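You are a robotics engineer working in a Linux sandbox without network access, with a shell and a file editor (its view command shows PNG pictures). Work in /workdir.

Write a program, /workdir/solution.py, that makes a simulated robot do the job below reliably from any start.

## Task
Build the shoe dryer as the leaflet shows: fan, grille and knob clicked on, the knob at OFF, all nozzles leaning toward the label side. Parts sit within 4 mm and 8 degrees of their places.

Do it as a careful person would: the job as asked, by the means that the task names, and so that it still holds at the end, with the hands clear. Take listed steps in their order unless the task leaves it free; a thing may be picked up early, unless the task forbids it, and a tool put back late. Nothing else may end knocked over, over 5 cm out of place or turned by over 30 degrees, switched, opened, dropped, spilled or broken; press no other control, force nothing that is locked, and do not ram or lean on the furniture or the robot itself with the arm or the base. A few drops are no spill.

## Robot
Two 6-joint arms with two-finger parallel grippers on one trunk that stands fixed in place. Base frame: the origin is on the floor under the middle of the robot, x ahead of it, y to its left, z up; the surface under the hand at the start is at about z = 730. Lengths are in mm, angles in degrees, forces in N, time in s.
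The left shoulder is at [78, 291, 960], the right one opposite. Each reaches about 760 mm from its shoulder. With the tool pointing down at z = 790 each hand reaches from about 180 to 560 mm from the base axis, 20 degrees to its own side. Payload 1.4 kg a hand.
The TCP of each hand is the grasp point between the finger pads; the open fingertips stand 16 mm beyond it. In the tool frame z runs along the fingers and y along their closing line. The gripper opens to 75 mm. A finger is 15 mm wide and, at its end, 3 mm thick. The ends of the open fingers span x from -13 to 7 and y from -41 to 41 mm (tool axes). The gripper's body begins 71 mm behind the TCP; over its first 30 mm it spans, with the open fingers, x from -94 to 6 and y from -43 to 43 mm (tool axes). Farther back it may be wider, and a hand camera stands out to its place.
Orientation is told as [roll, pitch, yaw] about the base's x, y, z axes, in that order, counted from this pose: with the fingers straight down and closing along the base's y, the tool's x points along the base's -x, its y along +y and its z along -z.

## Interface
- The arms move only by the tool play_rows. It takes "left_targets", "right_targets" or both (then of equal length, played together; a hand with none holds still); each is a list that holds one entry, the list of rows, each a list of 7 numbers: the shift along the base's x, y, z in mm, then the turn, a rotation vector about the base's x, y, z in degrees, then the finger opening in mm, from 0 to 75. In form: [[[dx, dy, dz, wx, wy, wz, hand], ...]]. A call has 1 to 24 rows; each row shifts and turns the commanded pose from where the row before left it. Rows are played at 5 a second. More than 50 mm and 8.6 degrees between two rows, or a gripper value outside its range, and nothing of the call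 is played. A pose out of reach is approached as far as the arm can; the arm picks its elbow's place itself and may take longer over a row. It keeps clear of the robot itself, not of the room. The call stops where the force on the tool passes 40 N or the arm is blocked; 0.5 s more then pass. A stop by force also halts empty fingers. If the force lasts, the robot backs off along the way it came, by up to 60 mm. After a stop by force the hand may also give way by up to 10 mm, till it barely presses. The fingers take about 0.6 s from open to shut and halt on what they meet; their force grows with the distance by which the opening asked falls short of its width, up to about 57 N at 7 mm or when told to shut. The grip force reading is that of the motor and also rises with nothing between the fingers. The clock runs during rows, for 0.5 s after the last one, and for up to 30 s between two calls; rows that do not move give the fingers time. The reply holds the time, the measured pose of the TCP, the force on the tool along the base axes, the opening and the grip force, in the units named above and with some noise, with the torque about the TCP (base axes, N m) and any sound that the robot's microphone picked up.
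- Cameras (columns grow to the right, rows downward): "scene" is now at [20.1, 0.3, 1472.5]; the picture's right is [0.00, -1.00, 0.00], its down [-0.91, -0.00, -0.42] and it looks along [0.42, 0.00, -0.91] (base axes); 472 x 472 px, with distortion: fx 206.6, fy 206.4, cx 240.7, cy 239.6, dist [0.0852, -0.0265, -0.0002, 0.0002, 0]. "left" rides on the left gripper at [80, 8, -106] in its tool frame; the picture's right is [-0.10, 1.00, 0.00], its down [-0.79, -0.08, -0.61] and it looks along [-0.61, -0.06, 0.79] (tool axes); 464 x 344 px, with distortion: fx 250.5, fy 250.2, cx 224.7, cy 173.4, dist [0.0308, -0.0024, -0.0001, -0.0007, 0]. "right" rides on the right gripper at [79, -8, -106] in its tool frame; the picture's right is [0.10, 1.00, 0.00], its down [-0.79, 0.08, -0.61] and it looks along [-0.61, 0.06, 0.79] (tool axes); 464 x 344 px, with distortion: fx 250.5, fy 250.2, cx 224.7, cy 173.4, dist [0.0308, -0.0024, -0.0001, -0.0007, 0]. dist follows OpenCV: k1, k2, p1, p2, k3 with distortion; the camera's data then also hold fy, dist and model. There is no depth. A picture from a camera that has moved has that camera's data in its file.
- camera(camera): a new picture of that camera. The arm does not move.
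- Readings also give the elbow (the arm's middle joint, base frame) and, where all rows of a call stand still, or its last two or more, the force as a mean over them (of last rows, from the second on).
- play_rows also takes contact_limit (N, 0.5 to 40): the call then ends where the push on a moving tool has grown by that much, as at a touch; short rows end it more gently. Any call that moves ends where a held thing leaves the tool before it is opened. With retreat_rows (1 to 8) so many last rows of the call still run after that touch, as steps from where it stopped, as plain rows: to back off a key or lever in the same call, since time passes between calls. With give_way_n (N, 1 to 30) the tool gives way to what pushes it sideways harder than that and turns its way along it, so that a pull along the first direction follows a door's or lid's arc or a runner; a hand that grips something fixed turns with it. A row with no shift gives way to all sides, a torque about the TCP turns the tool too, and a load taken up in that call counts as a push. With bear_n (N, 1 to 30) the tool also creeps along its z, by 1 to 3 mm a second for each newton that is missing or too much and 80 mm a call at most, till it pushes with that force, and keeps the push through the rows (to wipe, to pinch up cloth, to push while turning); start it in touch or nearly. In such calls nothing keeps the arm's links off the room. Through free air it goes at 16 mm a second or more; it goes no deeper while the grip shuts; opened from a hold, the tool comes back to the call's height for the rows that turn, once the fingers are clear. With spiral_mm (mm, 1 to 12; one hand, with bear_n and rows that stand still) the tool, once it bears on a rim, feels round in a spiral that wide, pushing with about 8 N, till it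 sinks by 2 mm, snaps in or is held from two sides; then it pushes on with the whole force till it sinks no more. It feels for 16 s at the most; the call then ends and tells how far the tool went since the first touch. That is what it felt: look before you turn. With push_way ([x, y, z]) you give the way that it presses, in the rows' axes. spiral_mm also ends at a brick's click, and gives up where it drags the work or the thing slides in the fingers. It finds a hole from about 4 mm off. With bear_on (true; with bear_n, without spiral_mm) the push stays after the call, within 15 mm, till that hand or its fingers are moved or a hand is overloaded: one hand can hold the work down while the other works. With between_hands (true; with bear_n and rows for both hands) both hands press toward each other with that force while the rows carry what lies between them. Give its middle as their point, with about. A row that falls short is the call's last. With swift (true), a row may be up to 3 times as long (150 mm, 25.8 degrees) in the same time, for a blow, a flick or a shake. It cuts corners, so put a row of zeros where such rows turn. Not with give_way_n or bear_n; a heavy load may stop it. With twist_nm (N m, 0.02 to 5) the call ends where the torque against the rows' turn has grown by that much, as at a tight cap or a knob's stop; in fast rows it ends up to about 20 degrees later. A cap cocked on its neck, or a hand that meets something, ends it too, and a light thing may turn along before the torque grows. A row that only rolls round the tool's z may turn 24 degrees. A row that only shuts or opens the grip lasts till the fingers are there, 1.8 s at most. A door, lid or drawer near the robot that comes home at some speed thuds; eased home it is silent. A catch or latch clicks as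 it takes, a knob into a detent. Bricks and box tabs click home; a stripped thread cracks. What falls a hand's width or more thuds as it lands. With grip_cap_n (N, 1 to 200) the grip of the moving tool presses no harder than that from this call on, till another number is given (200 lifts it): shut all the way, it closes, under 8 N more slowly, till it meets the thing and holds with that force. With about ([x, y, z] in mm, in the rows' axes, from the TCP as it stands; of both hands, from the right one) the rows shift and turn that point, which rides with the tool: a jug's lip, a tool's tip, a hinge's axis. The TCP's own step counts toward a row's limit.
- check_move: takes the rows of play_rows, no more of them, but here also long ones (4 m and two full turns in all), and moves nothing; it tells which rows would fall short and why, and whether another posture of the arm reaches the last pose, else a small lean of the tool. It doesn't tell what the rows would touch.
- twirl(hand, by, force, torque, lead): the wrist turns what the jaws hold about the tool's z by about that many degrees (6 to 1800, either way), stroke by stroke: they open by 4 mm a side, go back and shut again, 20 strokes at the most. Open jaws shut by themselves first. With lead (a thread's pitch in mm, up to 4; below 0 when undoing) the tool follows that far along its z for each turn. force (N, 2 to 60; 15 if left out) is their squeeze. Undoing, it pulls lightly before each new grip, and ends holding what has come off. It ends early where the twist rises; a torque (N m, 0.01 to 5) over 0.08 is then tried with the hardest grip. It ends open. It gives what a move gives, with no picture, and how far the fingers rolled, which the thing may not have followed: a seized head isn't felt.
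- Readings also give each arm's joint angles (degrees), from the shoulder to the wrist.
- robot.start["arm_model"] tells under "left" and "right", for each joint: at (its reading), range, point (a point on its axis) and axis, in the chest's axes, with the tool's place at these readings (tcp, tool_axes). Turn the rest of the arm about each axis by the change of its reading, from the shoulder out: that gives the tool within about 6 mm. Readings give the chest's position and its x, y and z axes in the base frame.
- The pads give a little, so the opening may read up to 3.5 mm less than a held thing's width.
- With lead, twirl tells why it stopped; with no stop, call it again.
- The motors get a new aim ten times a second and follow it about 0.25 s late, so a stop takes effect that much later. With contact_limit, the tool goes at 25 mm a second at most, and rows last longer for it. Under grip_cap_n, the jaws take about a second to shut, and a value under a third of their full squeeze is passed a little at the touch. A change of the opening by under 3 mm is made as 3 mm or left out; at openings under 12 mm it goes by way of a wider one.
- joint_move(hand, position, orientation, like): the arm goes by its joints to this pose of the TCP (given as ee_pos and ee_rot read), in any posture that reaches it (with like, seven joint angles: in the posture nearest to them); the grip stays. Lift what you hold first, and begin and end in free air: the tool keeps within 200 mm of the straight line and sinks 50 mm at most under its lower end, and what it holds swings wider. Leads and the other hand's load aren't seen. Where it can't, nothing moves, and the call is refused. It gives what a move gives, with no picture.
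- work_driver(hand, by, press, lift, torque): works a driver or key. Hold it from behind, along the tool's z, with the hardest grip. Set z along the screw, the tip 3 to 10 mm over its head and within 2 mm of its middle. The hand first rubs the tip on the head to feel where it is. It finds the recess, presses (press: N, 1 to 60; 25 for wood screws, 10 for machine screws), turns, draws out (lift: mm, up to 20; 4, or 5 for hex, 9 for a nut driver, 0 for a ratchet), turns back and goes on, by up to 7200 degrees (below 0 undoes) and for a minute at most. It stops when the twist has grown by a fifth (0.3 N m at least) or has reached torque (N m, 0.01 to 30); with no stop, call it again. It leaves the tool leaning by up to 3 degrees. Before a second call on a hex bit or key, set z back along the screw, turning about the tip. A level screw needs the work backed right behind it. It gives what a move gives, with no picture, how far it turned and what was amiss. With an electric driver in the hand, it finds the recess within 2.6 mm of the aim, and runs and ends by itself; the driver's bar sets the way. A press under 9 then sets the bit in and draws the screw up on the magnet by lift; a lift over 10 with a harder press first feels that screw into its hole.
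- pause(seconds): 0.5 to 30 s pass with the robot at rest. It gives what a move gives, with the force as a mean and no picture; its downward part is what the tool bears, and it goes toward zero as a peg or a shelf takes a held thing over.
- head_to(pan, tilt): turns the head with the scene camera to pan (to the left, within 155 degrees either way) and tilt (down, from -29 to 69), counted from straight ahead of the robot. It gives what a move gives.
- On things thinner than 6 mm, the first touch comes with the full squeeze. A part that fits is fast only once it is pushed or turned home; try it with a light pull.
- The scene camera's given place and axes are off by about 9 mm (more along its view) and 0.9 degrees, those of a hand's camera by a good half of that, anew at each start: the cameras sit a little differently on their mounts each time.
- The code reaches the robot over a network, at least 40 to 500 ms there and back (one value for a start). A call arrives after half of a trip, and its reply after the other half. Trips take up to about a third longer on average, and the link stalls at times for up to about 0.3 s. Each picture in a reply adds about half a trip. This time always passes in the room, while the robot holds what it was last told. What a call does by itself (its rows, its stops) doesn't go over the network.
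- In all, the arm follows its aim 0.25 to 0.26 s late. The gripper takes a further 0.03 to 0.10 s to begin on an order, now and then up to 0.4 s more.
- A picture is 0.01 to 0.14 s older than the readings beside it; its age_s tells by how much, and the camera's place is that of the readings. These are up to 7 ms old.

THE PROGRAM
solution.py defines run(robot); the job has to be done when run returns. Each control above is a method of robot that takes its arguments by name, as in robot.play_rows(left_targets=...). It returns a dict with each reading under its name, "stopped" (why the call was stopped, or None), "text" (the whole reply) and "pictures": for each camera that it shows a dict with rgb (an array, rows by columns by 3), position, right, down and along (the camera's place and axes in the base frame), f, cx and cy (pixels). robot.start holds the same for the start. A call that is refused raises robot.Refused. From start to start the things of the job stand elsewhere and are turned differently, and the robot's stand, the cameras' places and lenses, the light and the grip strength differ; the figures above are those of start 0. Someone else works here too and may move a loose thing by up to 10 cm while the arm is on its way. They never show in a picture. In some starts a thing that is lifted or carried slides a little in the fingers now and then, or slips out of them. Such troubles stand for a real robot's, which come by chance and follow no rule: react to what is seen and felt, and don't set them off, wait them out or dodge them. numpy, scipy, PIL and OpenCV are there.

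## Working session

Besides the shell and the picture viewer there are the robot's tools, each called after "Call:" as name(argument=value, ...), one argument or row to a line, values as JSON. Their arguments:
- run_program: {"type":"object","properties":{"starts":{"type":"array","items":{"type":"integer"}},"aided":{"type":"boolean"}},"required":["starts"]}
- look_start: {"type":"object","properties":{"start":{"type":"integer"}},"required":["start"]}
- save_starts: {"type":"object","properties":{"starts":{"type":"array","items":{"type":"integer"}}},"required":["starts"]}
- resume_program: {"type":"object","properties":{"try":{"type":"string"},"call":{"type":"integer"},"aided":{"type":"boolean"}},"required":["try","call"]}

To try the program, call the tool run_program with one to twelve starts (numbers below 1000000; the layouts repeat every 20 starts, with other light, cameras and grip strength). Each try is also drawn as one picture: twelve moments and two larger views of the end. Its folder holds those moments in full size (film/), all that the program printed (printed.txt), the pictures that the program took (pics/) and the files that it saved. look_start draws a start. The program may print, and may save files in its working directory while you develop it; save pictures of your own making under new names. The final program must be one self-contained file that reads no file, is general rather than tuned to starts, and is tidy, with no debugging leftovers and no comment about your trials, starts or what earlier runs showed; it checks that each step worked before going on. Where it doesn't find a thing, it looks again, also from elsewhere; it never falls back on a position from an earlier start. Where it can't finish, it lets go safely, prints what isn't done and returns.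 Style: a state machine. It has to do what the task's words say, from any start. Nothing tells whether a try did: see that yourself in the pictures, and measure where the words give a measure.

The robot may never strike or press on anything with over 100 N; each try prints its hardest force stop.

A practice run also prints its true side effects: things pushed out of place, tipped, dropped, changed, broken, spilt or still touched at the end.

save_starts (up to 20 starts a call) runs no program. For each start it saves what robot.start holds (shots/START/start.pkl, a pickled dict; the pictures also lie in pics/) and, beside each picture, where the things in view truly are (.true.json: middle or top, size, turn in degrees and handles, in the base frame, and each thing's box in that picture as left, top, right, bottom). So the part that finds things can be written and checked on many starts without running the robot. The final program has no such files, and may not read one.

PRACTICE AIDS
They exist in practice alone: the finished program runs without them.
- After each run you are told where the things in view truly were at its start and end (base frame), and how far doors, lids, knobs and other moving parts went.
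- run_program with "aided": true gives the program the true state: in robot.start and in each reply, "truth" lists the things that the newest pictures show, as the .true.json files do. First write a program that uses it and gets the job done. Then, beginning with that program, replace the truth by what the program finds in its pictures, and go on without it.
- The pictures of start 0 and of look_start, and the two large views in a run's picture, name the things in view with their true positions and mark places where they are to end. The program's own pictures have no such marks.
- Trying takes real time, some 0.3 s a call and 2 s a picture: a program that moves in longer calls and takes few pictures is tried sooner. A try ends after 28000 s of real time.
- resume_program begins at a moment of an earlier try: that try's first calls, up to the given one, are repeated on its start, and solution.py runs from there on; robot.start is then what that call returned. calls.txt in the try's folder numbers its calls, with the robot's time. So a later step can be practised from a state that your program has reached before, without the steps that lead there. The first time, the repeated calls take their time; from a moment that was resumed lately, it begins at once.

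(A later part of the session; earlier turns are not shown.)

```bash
            gain = sum(worth[:, i] * novelty(i, eyes) * (1 + (i == index)) for i in range(len(targets)) if len(ways[i]) < wanted)
            return 0.05 * norm(postures - arm.joints) - gain

        for index in np.argsort(-targets[:, 1]):
            sides = sorted(SIDE, key=lambda side: -SIDE[side] * targets[index, 1])
            for _ in range(wanted):
                for arm in map(self.arms.get, sides if len(ways[index]) < wanted else ()):
                    self.arms[OTHER[arm.side]].park()
                    if arm.go_view(targets[index], (200, 420), cost, (38, 88), ["board"]):
                        picture = self.shoot(arm.side)
                        self.learn(picture)
                        self.miss_parts(picture)
                        pictures.append(picture)
                        eye = picture.T[:3, 3]
                        shown = picture.sees(picture.project(targets), 22) & (norm(targets - eye) < 400)
                        for i in np.flatnonzero(shown & ~behind_base(self.rig, eye, targets)):
                            ways[i] += [eye - targets[i]] * int(novelty(i, eye[None])[0] > 18)
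                        break
        return pictures

    def find_fixtures(self):''')
between('i_find.py','def read_line(','class Search','''def with_line(T, pictures):
    """A knob's pose turned so that its y axis lies along the white line on its top, and that line's contrast."""
    turns, excess, weights = np.arange(-180, 180, 2), 0.0, 0.0
    rays = move(T, np.linspace((0, 3.5, KNOB.height), (0, 10, KNOB.height), 9) @ rz(-turns))
    for picture in pictures:
        eye, uv = move(inv(T), picture.T[:3, 3]) - KNOB.height * UP, picture.project(rays)
        shown = picture.sees(uv)
        if angle_between(eye, UP) < 74 and shown.mean() > 0.7:
            light, weight = picture.sample(picture.bright, uv), eye[2] / norm(eye) ** 3
            excess = excess + weight * ((light - np.median(light)) * shown).mean(1) / (np.median(light) + 0.1)
            weights += weight
    contrast = np.max(excess) / weights if weights else 0.0
    if contrast < LINE_CONTRAST:
        return T, contrast
    peak = np.maximum(excess - excess.max() / 2, 0) * (abs((turns - turns[excess.argmax()] + 180) % 360 - 180) < 40)
    print('    line', round(contrast, 2), heading(peak @ rz(turns)[:, :2, 0]).round(1), file=LOG)  # DEV
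    return T @ pose(rz(heading(peak @ rz(turns)[:, :2, 0]))), contrast


''')
sub('i_find.py','''

def behind_base''','''
LINE_CONTRAST = 0.3


def behind_base''')
sub('i_find.py',"move(T, kind.centre).round())  # DEV","move(T, kind.centre).round(), file=LOG)  # DEV")
sub('h_arm.py','''self.reply["stopped"])  # DEV''','''self.reply["stopped"][:70])  # DEV''')
E
python3 /tmp/e.py
cat > src/k_hands.py <<'E'
# ---------------------------------------------------------------- handling parts

# Where to aim in successive tries, in mm along the camera's view and across it.
SEARCH_PATTERN = [(0, 0), (2, 0), (-2, 0), (0, 2), (0, -2), (3.6, 0), (-3.6, 0)]
# For the grille: the heading of its low side from the camera's view, and how far it is set off that way.
HOOKS = [(0, 1.8), (180, 1.8), (90, 1.8), (270, 1.8), (0, 2.8), (180, 2.8), (45, 1.0), (225, 1.0)]
HOOK_TILT = 6.5


class Hands:
    """Picks parts up, puts them down and fits them."""

    def __init__(self, world, arms, eyes):
        self.world, self.rig, self.arms, self.eyes = world, world.rig, arms, eyes

    def _sight(self, arm, part, *doubt):
        picture = self.eyes.shoot(arm.side)
        self.eyes.learn(picture)
        if not self.eyes.refit(picture, part, *doubt):
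            part.lose()
            raise Setback(f"the {part.kind.name} is not where it was")
        return picture

    def pick(self, part, leg):
        arm = self.arms[leg.side]
        part.T = leg.source
        arm.set_opening(leg.width + PICK_GAP, grip_cap_n=part.kind.squeeze)
        arm.travel(part.T @ leg.grip @ BACK_OFF)
        self.eyes.miss_parts(self._sight(arm, part, 3, 3, 1.2, 1.5, 1.5, 4))
        if part.T is None or any(other.T is None and other.last_seen is not None for other in self.world.parts):
            raise Setback("something has been moved")
        grip = part.kind.nearest_alike(part.T, leg.source) @ leg.grip
        try:
            arm.creep(grip @ pose(p=(0, 0, -34)), grip[:3, 2], within=1.5)
            arm.creep(grip, grip[:3, 2], stride=8)
            self._sight(arm, part, 1.5, 1.5, 0.8, 1, 1, 1.5)
            arm.set_opening(0, rows=6)
            print('    width', arm.width, round(leg.width, 1), step_between(arm.tool, grip).round(1), file=LOG)  # DEV
            if abs(arm.width + 1 - leg.width) > 4:
                part.lose()
                raise Setback(f"the fingers did not close on the {part.kind.name}")
        except Setback:
            arm.set_opening(leg.width + PICK_GAP, rows=4)
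            arm.creep(arm.tool @ BACK_OFF, -grip[:3, 2], stride=10, within=3)
            raise
        T = inv(arm.tool) @ part.T
        middle = move(inv(arm.tool) @ part.kind.nearest_alike(part.T, leg.source) @ leg.grip, (0, 0, 9))
        arm.held = Hold(arm.side, part, shifted(T, -middle * [0, 1, 0]), arm.width)
        part.T = part.fitted = None
        arm.creep(shifted(arm.tool, LIFT * UP), UP, stride=7, within=3)
        self.check_hold(arm, 1.5, 0.4, 1.5, 2.5, 3, 2.5)

    def check_hold(self, arm, *doubt):
        """Makes sure by feel and sight that the part is still in the hand; returns the picture."""
        hold = arm.held
        picture = self.eyes.see_hold(arm, *doubt) if arm.width > min(hold.width - 4, hold.width * 0.6) else None
        if picture is None:
            hold.part.last_seen = move(arm.tool @ hold.T, hold.part.kind.centre)
            hold.part.last_seen[2] = self.world.ground(hold.part.last_seen[None])[0] + 10
            arm.held = None
            arm.set_opening(hold.width + RELEASE_GAP, rows=4)
            raise Setback(f"the {hold.part.kind.name} has slipped out")
        return picture

    def _within_reach(self, arm, goal):
        """Refuses a tool pose that the arm cannot take freely with its present grip."""
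        gap = self.world.clearance(arm.side, goal[None], arm.width + RELEASE_GAP, self.world.solids())[0]
        if self.rig.reach(arm.side, goal)[1] < 0.5 or gap < -2.5:
            raise Setback("the part has shifted too far in the fingers")

    def release(self, arm):
        """Lets go and backs off; the part is then taken to lie where it was held."""
        hold, tool = arm.held, arm.tool
        hold.part.T, arm.held = tool @ hold.T, None
        arm.set_opening(hold.width + 1 + RELEASE_GAP, rows=4)
        arm.creep(tool @ BACK_OFF, -tool[:3, 2], within=3)
        return hold.part

    def put_down(self, arm, target):
        hold = arm.held
        arm.travel(shifted(target, LIFT * UP) @ inv(hold.T))
        self.eyes.learn(self.check_hold(arm, 0.8, 0.3, 0.8, 1, 2, 1), more=[self._held_screen(arm)])
        goal, point = hold.part.kind.spun_like(target, arm.tool @ hold.T) @ inv(hold.T), move(hold.T, hold.part.kind.centre)
        self._within_reach(arm, goal)
        arm.creep(shifted(goal, 9 * UP), point=point, within=1.5)
        plunge = Plunge(arm, goal, point)
        plunge.sink(5)
        plunge.push(1.5)
        self._sight(arm, self.release(arm), 3, 3, 1.5, 4, 4, 4)

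    def _held_screen(self, arm):
        return arm.held.part.kind.meshes[0], inv(self.rig.mount[arm.side]) @ arm.held.T

    def _line_up(self, arm, seat, twin):
        """Sees the held part and its seat in one picture; returns the tool's pose at which the part is home."""
        picture, hold = self.check_hold(arm, 0.7, 0.3, 0.7, 1, 2, 1), arm.held
        screen = self._held_screen(arm)
        if self.eyes.learn(picture, ["base"], [screen])["base"] is False:
            self.rig.loosen("base", 6)
            if self.eyes.learn(picture, ["base"], [screen])["base"] is False:
                raise Setback("the base is not where it was")
        print('    base', getattr(picture, 'notes', None), file=LOG)  # DEV
        home, items = self.rig.place("base") @ seat.T @ twin, []
        if seat.kind.colour == "orange":
            tube = seat.under.part
            views = [(picture, inv(picture.T), [screen, *self.eyes.screens(picture, [tube])], 0.01)]
            fit = Fit(views, tube.kind.meshes, tube.T, spread_in_room(tube.T, tube.kind.centre, 1.2, 1.2, 0.6, 1, 1, 1), (6, 4, 3, 2, 2))
            mouth = move(home, SPIGOT * UP)
            print('    tube', fit.count, round(fit.quality, 2), (move(fit.T @ inv(tube.T), mouth) - mouth).round(1), file=LOG)  # DEV
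            items = [(tube.kind.meshes, inv(picture.T) @ fit.T)]  # DEV
            if fit.quality > 0.4:
                home = shifted(home, move(fit.T @ inv(tube.T), mouth) - mouth)
        show(picture, [(seat.kind.meshes, screen[1]), (FIXTURES["base"].meshes, inv(picture.T) @ self.rig.place("base")), *items], 'hover')  # DEV
        goal = seat.kind.spun_like(home, arm.tool @ hold.T) @ inv(hold.T)
        self._within_reach(arm, goal)
        return goal

    def _hover(self, arm, seat, twin):
        """Brings the held part to just over its seat."""
        for _ in range(4):
            goal, point = self._line_up(arm, seat, twin), arm.held.T[:3, 3]
            hover = shifted(goal, (seat.depth + 8) * UP)
            if norm(move(hover, point) - move(arm.tool, point)) < 5 and norm(step_between(hover, arm.tool)[3:]) < 3:
                break
            arm.creep(shifted(hover, max(move(arm.tool, point)[2] - move(hover, point)[2] - 4, 0) * UP), point=point, within=2)
            arm.creep(hover, point=point, stride=8)
        return goal, point

    def _enter(self, arm, seat, goal, point, aside):
        """Lowers the part straight into its seat."""
        goal = shifted(goal, aside)
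        arm.creep(shifted(goal, (seat.catch + 7) * UP), point=point)
        plunge = Plunge(arm, goal, point)
        plunge.sink(seat.catch + 3)
        plunge.push(3)
        plunge.push(5)
        return plunge

    def _hook(self, arm, seat, goal, point, way, offset):
        """Tilts a cap, hooks its low side over the rim, draws it against the rim and levels it."""
        middle = move(goal, point)
        tilted = pose(rotm(np.cross(UP, way) * HOOK_TILT), middle + offset * way) @ pose(p=-middle) @ goal
        arm.creep(shifted(tilted, (seat.depth + 5) * UP), point=point)
        plunge = Plunge(arm, tilted, point)
        plunge.sink(seat.catch + 4)
        plunge.goal = shifted(tilted, -offset * way)
        plunge.push(2, -3 * way)
        plunge.push(3, -4 * way)
        plunge.goal = shifted(goal, plunge.offset * [1, 1, 0] - plunge.trim)
        plunge.push(3, -2.5 * way)
        plunge.push(5)
        return plunge

    @staticmethod
    def _press_home(seat, plunge):
        """Pushes on a part that has found its way in; tells whether it is home."""
        height = plunge.height
        if height > seat.catch - (3.2 if seat.catch > 6 else 1.2) and not plunge.clicked:
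            return False
        for load in {FILTER: (), FAN: range(9, 34, 4), KNOB: range(9, 34, 4), GRILLE: range(9, 34, 4)}.get(seat.kind, (8, 11, 14, 18)):
            if plunge.clicked or plunge.push(load) or plunge.arm.force[2] > 33:
                break
            height = plunge.height + 0.14 * (load - 5)
            if not seat.clicks and height < 1.5 and load > 10:
                break
        return plunge.clicked if seat.clicks else height < 3

    def insert(self, arm, seat, target):
        """Fits the held part into its seat and lets go of it."""
        twin = inv(self.rig.place("base") @ seat.T) @ target
        arm.travel(shifted(target, (seat.depth + LIFT) * UP) @ inv(arm.held.T))
        for first, second in HOOKS if seat.kind is GRILLE else SEARCH_PATTERN:
            goal, point = self._hover(arm, seat, twin)
            view = rz(heading(move(goal, point) - (goal @ self.rig.mount[arm.side])[:3, 3]))
            if seat.kind is GRILLE:
                plunge = self._hook(arm, seat, goal, point, view @ rz(first)[:, 0], second)
            else:
                plunge = self._enter(arm, seat, goal, point, view @ (first, second, 0))
            home = self._press_home(seat, plunge)
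            print('   try', (first, second), home, plunge.offset.round(1), plunge.load)  # DEV
            plunge.ease()
            self.rig.loosen("base", 0.7)
            if home or not plunge.rise(seat.depth + 6):
                return self.release(arm)
        arm.creep(shifted(arm.tool, 15 * UP), UP, within=3)
        raise Setback(f"the {seat.kind.name} does not go in")
E
cat > src/l_job.py <<'E'
# ---------------------------------------------------------------- the state machine

State = enum.Enum("State", "CALIBRATE FIND CHOOSE PICK CARRY PUT_DOWN INSERT CHECK RECOVER INSPECT FINISH DONE")


class Job:
    """Each state is a method of the same name that returns the next state; a setback leads to RECOVER."""

    SETBACKS_PER_SEAT = 9
    SETBACKS_IN_ALL = 40

    def __init__(self, robot):
        self.rng = np.random.default_rng(0)
        self.rig = Rig(robot.start)
        self.world = World(self.rig)
        self.arms = {side: Arm(robot, self.world, side, self.rng) for side in SIDE}
        self.eyes = Eyes(robot, self.world, self.arms, self.rng)
        self.hands = Hands(self.world, self.arms, self.eyes)
        self.refused = robot.Refused
        self.steps = leaflet_steps()
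        self.seats = [seat for step in self.steps for seat in step]
        self.world.parts = [Part(kind) for kind in KINDS for seat in self.seats if seat.kind is kind]
        self.state, self.setbacks, self.calibrated, self.searches = State.CALIBRATE, 0, False, 0
        self.seat = self.part = self.leg = None
        self.pictures, self.shunned = [], []

    def run(self):
        while self.state is not State.DONE:
            note(self)  # DEV
            try:
                self.state = getattr(self, self.state.name.lower())()
            except (Setback, self.refused) as setback:
                print(f"{self.state.name}: {setback}")
                self.setbacks += 1
                over = self.setbacks > self.SETBACKS_IN_ALL or self.state is State.FINISH
                self.state = State.DONE if self.state is State.FINISH else State.FINISH if over else State.RECOVER
        for seat in self.seats:
            if seat.part is None:
                print(f"Not done: a {seat.kind.name} is not fitted.")

    @property
    def busy_arm(self):
        return next((arm for arm in self.arms.values() if arm.held), None)

    def lost_parts(self):
        return [part for part in self.world.parts if part.T is None and not (self.busy_arm and self.busy_arm.held.part is part)]

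    def park(self):
        for arm in self.arms.values():
            arm.park()

    def overview(self):
        """With both arms out of the way, sees whether the base and the loose parts are where they were."""
        self.park()
        picture = self.eyes.shoot("scene")
        if self.eyes.learn(picture)["base"] is False:
            print('  base lost', picture.notes)  # DEV
            self.eyes.find_base(picture)
        self.eyes.miss_parts(picture)
        return picture

    def calibrate(self):
        self.park()
        picture, found = self.eyes.find_fixtures()
        if not (found["base"] and found["board"]):
            self.eyes.robot.head_to(pan=float(self.rng.uniform(-15, 15)), tilt=float(self.rng.uniform(55, 68)))
            raise Setback("the base and the board are not seen")
        self.pictures = []
        for side, arm in self.arms.items():
            arm.set_opening(FULL_OPENING)
            pictures = self.eyes.survey(side)
            arm.park()
            if len(pictures) < 4:
                raise Setback(f"the {side} camera is not calibrated")
            self.pictures += pictures
        self.eyes.review([*self.pictures, picture])
        self.calibrated = True
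        return State.FIND

    def find(self):
        """Looks from near at everything that could be a lost part; the hands keep high meanwhile."""
        self.world.unknown_below = self.rig.level + 150
        self.searches += 1
        rough = Search(self.eyes, [*self.pictures, self.overview()])
        for arm in self.arms.values():
            arm.set_opening(FULL_OPENING)
        lost = self.lost_parts()
        targets = [part.last_seen for part in lost if part.last_seen is not None]
        for colour in Search.COLOURS:
            count = sum(part.kind.colour == colour for part in lost)
            targets += list(rough.spots(colour, 55, count + min(count, 2)))
        if self.searches > 1:
            targets += list(self.rng.permutation(move(self.rig.place("board"), box((-400, -220, 220, 400), (-90, 80, 220), [20])))[:6])
        print('  targets', np.round(targets).astype(int).tolist(), file=LOG)  # DEV
        self.pictures = self.eyes.scan(np.reshape(targets, (-1, 3)))
        search = Search(self.eyes, [*self.pictures, self.overview()])
        dump(self, search.pictures)  # DEV
        for part in self.lost_parts():
            search.locate(part)
            part.last_seen = None
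            if part.kind is KNOB and part.T is not None:
                self.eyes.orient_knob(part, self.pictures)
        self.pictures = []
        if self.lost_parts() and self.searches < 3:
            return State.FIND
        self.world.unknown_below, self.searches = 0, 0
        return State.CHOOSE

    def choose(self):
        """Chooses the next seat of the leaflet's present step, a part for it, and a grip."""
        self.overview()
        seats = next(([seat for seat in step if seat.part is None] for step in self.steps if not all(seat.part for seat in step)), [])
        if any(part.last_seen is not None for part in self.lost_parts()):
            return State.FIND
        if not seats:
            return State.INSPECT
        base, options = self.rig.place("base"), []
        for seat in seats:
            loose = [part for part in self.world.parts if part.kind is seat.kind and part.T is not None and part.fitted is None]
            alike = [other for other in seats if other.kind is seat.kind]
            loose.sort(key=lambda part: part.centre[1])
            alike.sort(key=lambda other: (base @ other.T)[1, 3])
            crossed = [len(loose) > 1 and rank != alike.index(seat) for rank in range(len(loose))]
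            options += [(seat.setbacks // 3 + cross - (base @ seat.T)[0, 3] / 1000, seat, part) for part, cross in zip(loose, crossed)]
        for _, seat, part in sorted(options, key=lambda option: option[0]):
            if seat.setbacks < self.SETBACKS_PER_SEAT:
                route = Route(self.world, part, base @ seat.T, seat.depth, shunned=self.shunned)
                if route.leg:
                    print('  ', seat.kind.name, round(float(route.leg.cost), 1), route.chain)  # DEV
                    self.seat, self.part, self.leg = seat, part, route.leg
                    return State.PICK
        if self.lost_parts() and self.setbacks < self.SETBACKS_IN_ALL:
            self.setbacks += 12
            return State.FIND
        return State.FINISH

    def pick(self):
        self.hands.pick(self.part, self.leg)
        return State.CARRY

    def carry(self):
        """Decides, for the grip as it really is, whether the part goes home or is first put down."""
        arm, seat = self.busy_arm, self.seat
        route = Route(self.world, self.part, self.rig.place("base") @ seat.T, seat.depth, arm.held, self.shunned)
        if route.leg is None or seat.setbacks >= self.SETBACKS_PER_SEAT:
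            return State.FINISH
        self.leg = route.leg
        return State.INSERT if self.leg.final else State.PUT_DOWN

    def put_down(self):
        self.seat.setbacks += 1
        self.hands.put_down(self.busy_arm, self.leg.target)
        return State.CHOOSE

    def insert(self):
        self.hands.insert(self.busy_arm, self.seat, self.leg.target)
        return State.CHECK

    def check(self):
        """Sees whether the part has stayed in its seat."""
        part, seat = self.part, self.seat
        picture = self.eyes.shoot(self.leg.side)
        self.eyes.learn(picture, ["base"])
        there = self.eyes.refit(picture, part, 1, 1, 2, 2, 2, 2)
        if not there and seat.kind is not FAN:
            part.lose()
            raise Setback(f"the {part.kind.name} has not stayed in its seat")
        if not self.accept(seat, part):
            raise Setback(f"the {part.kind.name} does not sit right")
        self.shunned = []
        return State.CHOOSE

    def accept(self, seat, part):
        """Counts a part as fitted if its pose is near enough to its seat."""
        seen = inv(self.rig.place("base")) @ part.T
        ideal = part.kind.spun_like(part.kind.nearest_twin(seat.T, seen), seen)
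        shift, turn = norm(move(seen, part.kind.centre) - move(ideal, part.kind.centre)), norm(step_between(ideal, seen)[3:])
        print('   seated', part.kind.name, (move(seen, part.kind.centre) - move(ideal, part.kind.centre)).round(1), step_between(ideal, seen)[3:].round(1))  # DEV
        seat.part, part.fitted = (part, ideal) if shift < 3.8 and turn < 6 else (None, None)
        self.world.carry_fitted()
        return seat.part is not None

    def recover(self):
        if not self.calibrated:
            return State.CALIBRATE
        if self.leg:
            self.seat.setbacks += 1
            self.shunned.append((self.leg.side, (self.leg.target if self.busy_arm else self.leg.source) @ self.leg.grip))
        if self.busy_arm:
            self.hands.check_hold(self.busy_arm, 2, 0.4, 2, 2, 6, 2)
            return State.CARRY
        self.leg = None
        if any(part.last_seen is not None for part in self.lost_parts()):
            return State.FIND
        return State.CHOOSE

    def inspect(self):
        return State.FINISH

    def finish(self):
        self.park()
        return State.DONE


def run(robot):
    robot = Counted(robot)  # DEV
    if resumed(robot): return  # DEV
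    Job(robot).run()
E
cat > /tmp/e.py <<'E'
import sys;sys.path.insert(0,'/workdir/dev')
from ed import *
between('f_parts.py','    def nearest_twin(self','def with_flips','''    def nearest_twin(self, T, like):
        """Of the poses that count as T, the one turned most like another."""
        twins = T @ self.twins
        return twins[np.einsum("nij,ij->n", twins[:, :3, :3], like[:3, :3]).argmax()]

    def spun_like(self, T, like, always=False):
        """A round part's pose, spun about its axis to be most like another; a marked part only on demand."""
        if len(self.alike if always else self.twins) < len(SPINS):
            return T
        R = T[:3, :3].T @ like[:3, :3]
        return T @ pose(rz(np.degrees(np.arctan2(R[1, 0] - R[0, 1], R[0, 0] + R[1, 1]))))


''')
sub('k_hands.py','part.kind.nearest_alike(part.T, leg.source)','part.kind.spun_like(part.T, leg.source, True)',2)
sub('i_eyes.py','''    def scan(self''','''    def orient_knob(self, knob, pictures):
        """Finds which end of the knob bears the line, and where it points; an unseen line is on the lower end."""
        ends = sorted((knob.T, knob.T @ pose(rx(180), KNOB.height * UP)), key=lambda T: -T[2, 2])
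        for looked_at in (None, *(end for end in ends if end[2, 2] > -0.5)):
            for side in sorted(SIDE, key=lambda side: -SIDE[side] * knob.centre[1]) if looked_at is not None else ():
                self.arms[OTHER[side]].park()
                if self.arms[side].go_view(knob.centre, (200, 400), lambda _, cameras: norm(cameras[:, :3, 3] - knob.centre) / 10
                                           + angle_between(cameras[:, :3, 3] - knob.centre, looked_at[:3, 2]), (25, 88), [knob, "board"]):
                    pictures = [*pictures, self.shoot(side)]
                    self.learn(pictures[-1])
                    break
            T, contrast = max((with_line(end, pictures) for end in ends), key=lambda reading: reading[1])
            if contrast > LINE_CONTRAST:
                knob.T = T
                return
        knob.T = ends[1]

    def find_base(self, picture):
        """Finds the base anew in a picture of the scene camera, unless it turns out to be where it was."""
        state, doubt = self.rig.state.copy(), self.rig.doubt.copy()
        self.rig.put("base", search_base(picture, self.rig.level))
        self.world.carry_fitted()
        if not self.learn(picture, ["base"])["base"]:
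            self.rig.state, self.rig.doubt = state, doubt
            self.world.carry_fitted()

    def scan(self''')
sub('z_dev.py','''# DEV}''','''

class Log:
    def write(self, text):
        if ROBOT:
            with open('log.txt', 'a') as f:
                f.write(text)


LOG = Log()
_print = print


def print(*a, file=None):
    _print(*a, file=LOG)
    if file is None:
        _print(*a)


def strip(pictures):
    out = [copy.copy(p) for p in pictures]
    for p in out:
        p.image = p.tones = p.bright = None
    return out


def revive(pictures, white):
    for p in pictures:
        p.image = cv2.GaussianBlur(p.raw.astype(np.float32), (0, 0), .7)
        p.shade(white[p.camera])
    return pictures


class Pickler(pickle.Pickler):
    def reducer_override(self, obj):
        if isinstance(obj, type) and obj.__name__ == 'Refused':
            return str, ('Refused',)
        if isinstance(obj, (type, type(strip))) and obj.__module__ == __name__ and obj is not lookup:
            return NotImplemented
        return NotImplemented


def save(obj, name):
    import sys
    module = sys.modules.setdefault(__name__, type(sys)(__name__))
    module.__dict__.update({k: v for k, v in globals().items() if not k.startswith('__')})
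    pickle.dump(obj, open(name, 'wb'))


def note(job):
    robot = ROBOT[0]
    print(robot.calls, job.state.name, max(a.reply['time_s'] for a in job.arms.values()), file=LOG)
    if job.state.name in ('FIND', 'CHOOSE', 'INSERT', 'PUT_DOWN', 'INSPECT'):
        twin = copy.copy(job)
        twin.refused, twin.pictures = None, strip(job.pictures)
        for a in job.arms.values():
            a.reply = {k: v for k, v in a.reply.items() if k != 'pictures'}
        save(twin, 'state%d.pkl' % robot.calls)


def dump(job, pictures):
    save((job.world, job.eyes.white, strip(pictures)), 'find%d.pkl' % ROBOT[0].calls)


class Unpickler(pickle.Unpickler):
    def find_class(self, module, name):
        return globals()[name] if name in globals() and not module.startswith(('numpy', 'scipy', 'builtins')) else super().find_class(module, name)


def load(name):
    return Unpickler(open(name, 'rb')).load()


def resumed(robot):
    ROBOT[:] = [robot]
    name = open('/workdir/dev/resume.txt').read().strip()
    if name and robot.start['time_s'] > 0:
        job = load('/workdir/runs/' + name)
        job.refused = robot.Refused
        revive(job.pictures, job.eyes.white)
        job.run()
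        return True
# DEV}''')
between('z_dev.py','class Pickler','def save(','')
sub('z_dev.py',"cv2.imwrite('dbg_%03d.jpg' % len(SHOTS), im)","print('    shot', label, file=LOG)\n    if ROBOT: cv2.imwrite('dbg_%03d.jpg' % len(SHOTS), im)")
E
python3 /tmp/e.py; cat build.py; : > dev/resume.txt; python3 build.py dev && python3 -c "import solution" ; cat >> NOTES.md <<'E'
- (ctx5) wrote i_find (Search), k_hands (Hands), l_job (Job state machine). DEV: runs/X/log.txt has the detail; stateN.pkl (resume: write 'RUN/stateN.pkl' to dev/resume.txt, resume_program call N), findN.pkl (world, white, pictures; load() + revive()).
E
```

```text
import glob,sys,re
def source(dev=True,upto='z'):
    out=[]
    for f in sorted(glob.glob('/workdir/src/*.py')):
        if f.split('/')[-1][0]>upto: continue
        s=open(f).read()
        if not dev:
            s=re.sub(r'(?ms)^[ ]*# DEV\{.*?# DEV\}\n','',s)
            s=''.join(l for l in s.splitlines(True) if not l.rstrip().endswith('# DEV'))
        out.append(s.rstrip('\n')+'\n')
    return '\n\n'.join(out)
if __name__=='__main__':
    open('/workdir/dev/lib.py','w').write(source(True))
    if 'final' in sys.argv: open('/workdir/solution.py','w').write(source(False))
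    elif 'dev' in sys.argv: open('/workdir/solution.py','w').write(source(True))
```

Call:
run_program(
  starts=[11],
)

```text
start 11: the program ran to its end; ended at 2508 s after 1074 calls; force stops 0; side effects: none; picture: runs/031_start11/film.png
truly, at the start (base frame, mm): white dryer base middle [485.0, -80.0, 775.0], turned -90.0 degrees; blue air filter middle [290.0, -41.0, 747.0], turned 175.0 degrees; short air tube middle [511.0, 158.0, 777.0], turned 15.0 degrees; small orange nozzle middle [444.0, 215.0, 771.0], turned -12.0 degrees; short air tube middle [606.0, -441.0, 767.0], turned 87.0 degrees; small orange nozzle middle [465.0, -299.0, 751.0], turned 66.0 degrees; long air tube middle [588.0, 167.0, 805.0], turned -92.0 degrees; large orange nozzle middle [409.0, 340.0, 770.0], turned 29.0 degrees; long air tube middle [487.0, -489.0, 805.0], turned -13.0 degrees; large orange nozzle middle [482.0, -375.0, 754.0], turned 98.0 degrees; black fan rotor middle [273.0, 87.0, 754.0], turned -137.0 degrees; grey fan grille middle [330.0, -132.0, 749.0], turned -90.0 degrees; black timer knob middle [330.0, -207.0, 748.0], turned -140.0 degrees; brown work board middle [430.0, -80.0, 744.0], turned -90.0 degrees
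truly, at the end (base frame, mm): white dryer base middle [485.0, -80.0, 775.0], turned -90.0 degrees; blue air filter middle [290.0, -41.0, 747.0], turned 175.0 degrees; short air tube middle [511.0, 158.0, 777.0], turned 15.0 degrees; small orange nozzle middle [444.0, 215.0, 771.0], turned -12.0 degrees; short air tube middle [606.0, -441.0, 767.0], turned 87.0 degrees; small orange nozzle middle [465.0, -299.0, 751.0], turned 66.0 degrees; long air tube middle [588.0, 167.0, 805.0], turned -92.0 degrees; large orange nozzle middle [409.0, 340.0, 770.0], turned 29.0 degrees; long air tube middle [487.0, -489.0, 805.0], turned -13.0 degrees; large orange nozzle middle [482.0, -375.0, 754.0], turned 98.0 degrees; black fan rotor middle [273.0, 87.0, 754.0], turned -137.0 degrees; grey fan grille middle [330.0, -132.0, 749.0], turned -90.0 degrees; black timer knob middle [330.0, -207.0, 748.0], turned -140.0 degrees
  gone fan scene 1.0 0.34
  gone fan scene 1.0 0.34
  gone fan scene 1.0 0.34
  gone fan scene 1.0 0.33
  gone fan scene 1.0 0.33
  gone fan scene 1.0 0.34
  gone fan scene 1.0 0.33
  gone fan scene 1.0 0.35
  gone fan scene 1.0 0.33
  gone fan scene 1.0 0.33
  gone fan scene 1.0 0.34
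  gone fan scene 1.0 0.36
  gone fan scene 1.0 0.35
  gone fan scene 1.0 0.35
  gone fan scene 1.0 0.36
  gone fan scene 1.0 0.34
  gone fan scene 1.0 0.34
  gone fan scene 1.0 0.32
  gone fan scene 1.0 0.32
Not done: a fan is not fitted.
Not done: a filter is not fitted.
Not done: a knob is not fitted.
Not done: a grille is not fitted.
Not done: a long tube is not fitted.
Not done: a long tube is not fitted.
Not done: a short tube is not fitted.
Not done: a short tube is not fitted.
Not done: a small nozzle is not fitted.
Not done: a small nozzle is not fitted.
Not done: a large nozzle is not fitted.
Not done: a large nozzle is not fitted.
```

```bash
cd /workdir; head -48 runs/031_start11/log.txt | cut -c1-220; tail -22 runs/031_start11/log.txt | cut -c1-200; ls runs/031_start11 | head -30 | tr '\n' ' '; du -sh runs; df -h /workdir | tail -1
```

```text
0 CALIBRATE 0.0
67 FIND 148.4
  targets [[515, 160, 752], [330, -205, 752], [605, -440, 742], [600, 170, 742], [275, 90, 742], [490, -485, 752], [445, -40, 812], [525, -125, 812], [520, -25, 812], [450, 230, 752], [400, 355, 742], [465, -305, 752], [
    long tube [0.78] [ 488. -488.  806.]
    long tube [0.85, 0.86] [594. 167. 806.]
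    short tube [0.86, 0.86] [517. 159. 778.]
    short tube [0.67, 0.4, 0.15, 0.27, 0.19, 0.19, 0.23, 0.16, 0.26, 0.25, 0.21] [ 608. -441.  768.]
    grille [0.53, 0.76] [ 334. -130.  750.]
    fan [0.4, 0.19, 0.23, 0.21, 0.2, 0.62, 0.19, 0.14, 0.35, 0.13, 0.22, 0.05, 0.11, 0.12, 0.2, 0.07, 0.02, 0.08] [279.  90. 755.]
    knob [0.36, 0.66, 0.8] [ 334. -205.  749.]
    line 1.34 -109.2
    large nozzle [0.81, 0.5, 0.28, 0.32] [416. 342. 771.]
    large nozzle [0.86, 0.26, 0.34, 0.34, 0.38, 0.26, 0.2] [ 484. -374.  755.]
    small nozzle [0.8, 0.33, 0.34, 0.52] [450. 217. 772.]
    small nozzle [0.84, 0.5, 0.33, 0.22, 0.21] [ 467. -298.  752.]
    filter [0.9] [295. -38. 748.]
141 CHOOSE 319.5
  gone fan scene 1.0 0.34
142 FIND 319.5
  targets [[279, 90, 755], [275, 90, 742], [290, -425, 752]]
    fan [0.15, 0.17, 0.27, 0.2, 0.45, 0.17, 0.17, 0.23, 0.13] [279.  90. 755.]
175 FIND 424.1
  targets [[275, 90, 742], [445, 30, 812], [657, 320, 751], [346, 142, 751], [342, -478, 751], [343, -298, 751], [512, -479, 751], [516, 141, 751]]
    fan [0.63, 0.57, 0.28, 0.28, 0.37, 0.1, 0.16, 0.07] [279.  90. 756.]
226 CHOOSE 535.1
  gone fan scene 1.0 0.34
227 FIND 535.1
  targets [[279, 90, 756], [275, 90, 742], [450, 570, 742]]
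    fan [0.19, 0.39, 0.23, 0.24, 0.05, 0.29, 0.33, 0.3, 0.18] [279.  89. 756.]
256 FIND 606.7
  targets [[275, 90, 742], [425, 570, 742], [652, -480, 751], [346, 142, 751], [654, -300, 751], [657, 320, 751], [344, -298, 751], [514, -299, 751]]
    fan [0.31, 0.21, 0.2, 0.27, 0.62, 0.08, 0.33, 0.23, 0.26, 0.28, 0.03, 0.07, 0.12, 0.03, 0.35, 0.21, 0.09, 0.12, 0.26] [279.  90. 756.]
319 CHOOSE 748.4
  gone fan scene 1.0 0.34
320 FIND 748.4
  targets [[279, 90, 756], [280, 90, 752], [425, 570, 742]]
    fan [0.52, 0.19, 0.19, 0.19, 0.27, 0.15, 0.2, 0.11, 0.19, 0.16, 0.25] [279.  89. 755.]
343 FIND 810.0
  targets [[280, 90, 752], [450, 570, 742], [653, -480, 751], [513, -479, 751], [344, -298, 751], [346, 142, 751], [514, -299, 751], [658, 320, 751]]
    fan [0.3, 0.2, 0.29, 0.4, 0.62, 0.08, 0.11, 0.15, 0.16, 0.14] [279.  90. 755.]
405 CHOOSE 949.0
  gone fan scene 1.0 0.33
406 FIND 949.0
  targets [[279, 90, 755], [275, 90, 742], [450, 570, 742]]
    fan [0.21, 0.2, 0.59, 0.4, 0.33, 0.07, 0.07, 0.0, 0.03, 0.04, 0.08, 0.23, 0.24, 0.29] [279.  89. 756.]
436 CHOOSE 1022.2
  gone fan scene 1.0 0.33
437 FIND 1022.2
1036 FIND 2413.0
  targets [[280, 89, 756], [280, 95, 752], [395, 570, 742]]
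    fan [0.24, 0.37, 0.25, 0.57, 0.33, 0.07, 0.23, 0.22, 0.13] [280.  89. 756.]
1053 CHOOSE 2457.0
  gone fan scene 1.0 0.32
1054 FIND 2457.0
  targets [[280, 89, 756], [280, 95, 752], [395, 570, 742]]
    fan [0.33, 0.17, 0.5, 0.29, 0.52, 0.11, 0.11, 0.2, 0.21, 0.13, 0.21, 0.28, 0.34, 0.04] [277.  85. 751.]
1073 CHOOSE 2503.2
1074 FINISH 2503.2
Not done: a fan is not fitted.
Not done: a filter is not fitted.
Not done: a knob is not fitted.
Not done: a grille is not fitted.
Not done: a long tube is not fitted.
Not done: a long tube is not fitted.
Not done: a short tube is not fitted.
Not done: a short tube is not fitted.
Not done: a small nozzle is not fitted.
Not done: a small nozzle is not fitted.
Not done: a large nozzle is not fitted.
Not done: a large nozzle is not fitted.
calls.txt film film.png find1017.pkl find1035.pkl find1053.pkl find1073.pkl find141.pkl find175.pkl find226.pkl find256.pkl find319.pkl find343.pkl find405.pkl find436.pkl find465.pkl find483.pkl find503.pkl find568.pkl find586.pkl find614.pkl find669.pkl find695.pkl find730.pkl find778.pkl find788.pkl find847.pkl find867.pkl find913.pkl find932.pkl 879M	runs
/dev/vda        252G  2.3G   79G   3% /
```

```bash
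cd /workdir; ls; wc -l src/*.py
```

```text
build.py
dev
pics
runs
shots
solution.py
src
start0
v
   178 src/a_geometry.py
   132 src/b_mesh.py
   123 src/c_fixtures.py
   239 src/d_vision.py
   221 src/e_rig.py
   193 src/f_parts.py
   129 src/g_world.py
   205 src/h_arm.py
   224 src/i_eyes.py
   159 src/i_find.py
   136 src/j_plan.py
   186 src/k_hands.py
   208 src/l_job.py
   132 src/z_dev.py
  2465 total
```

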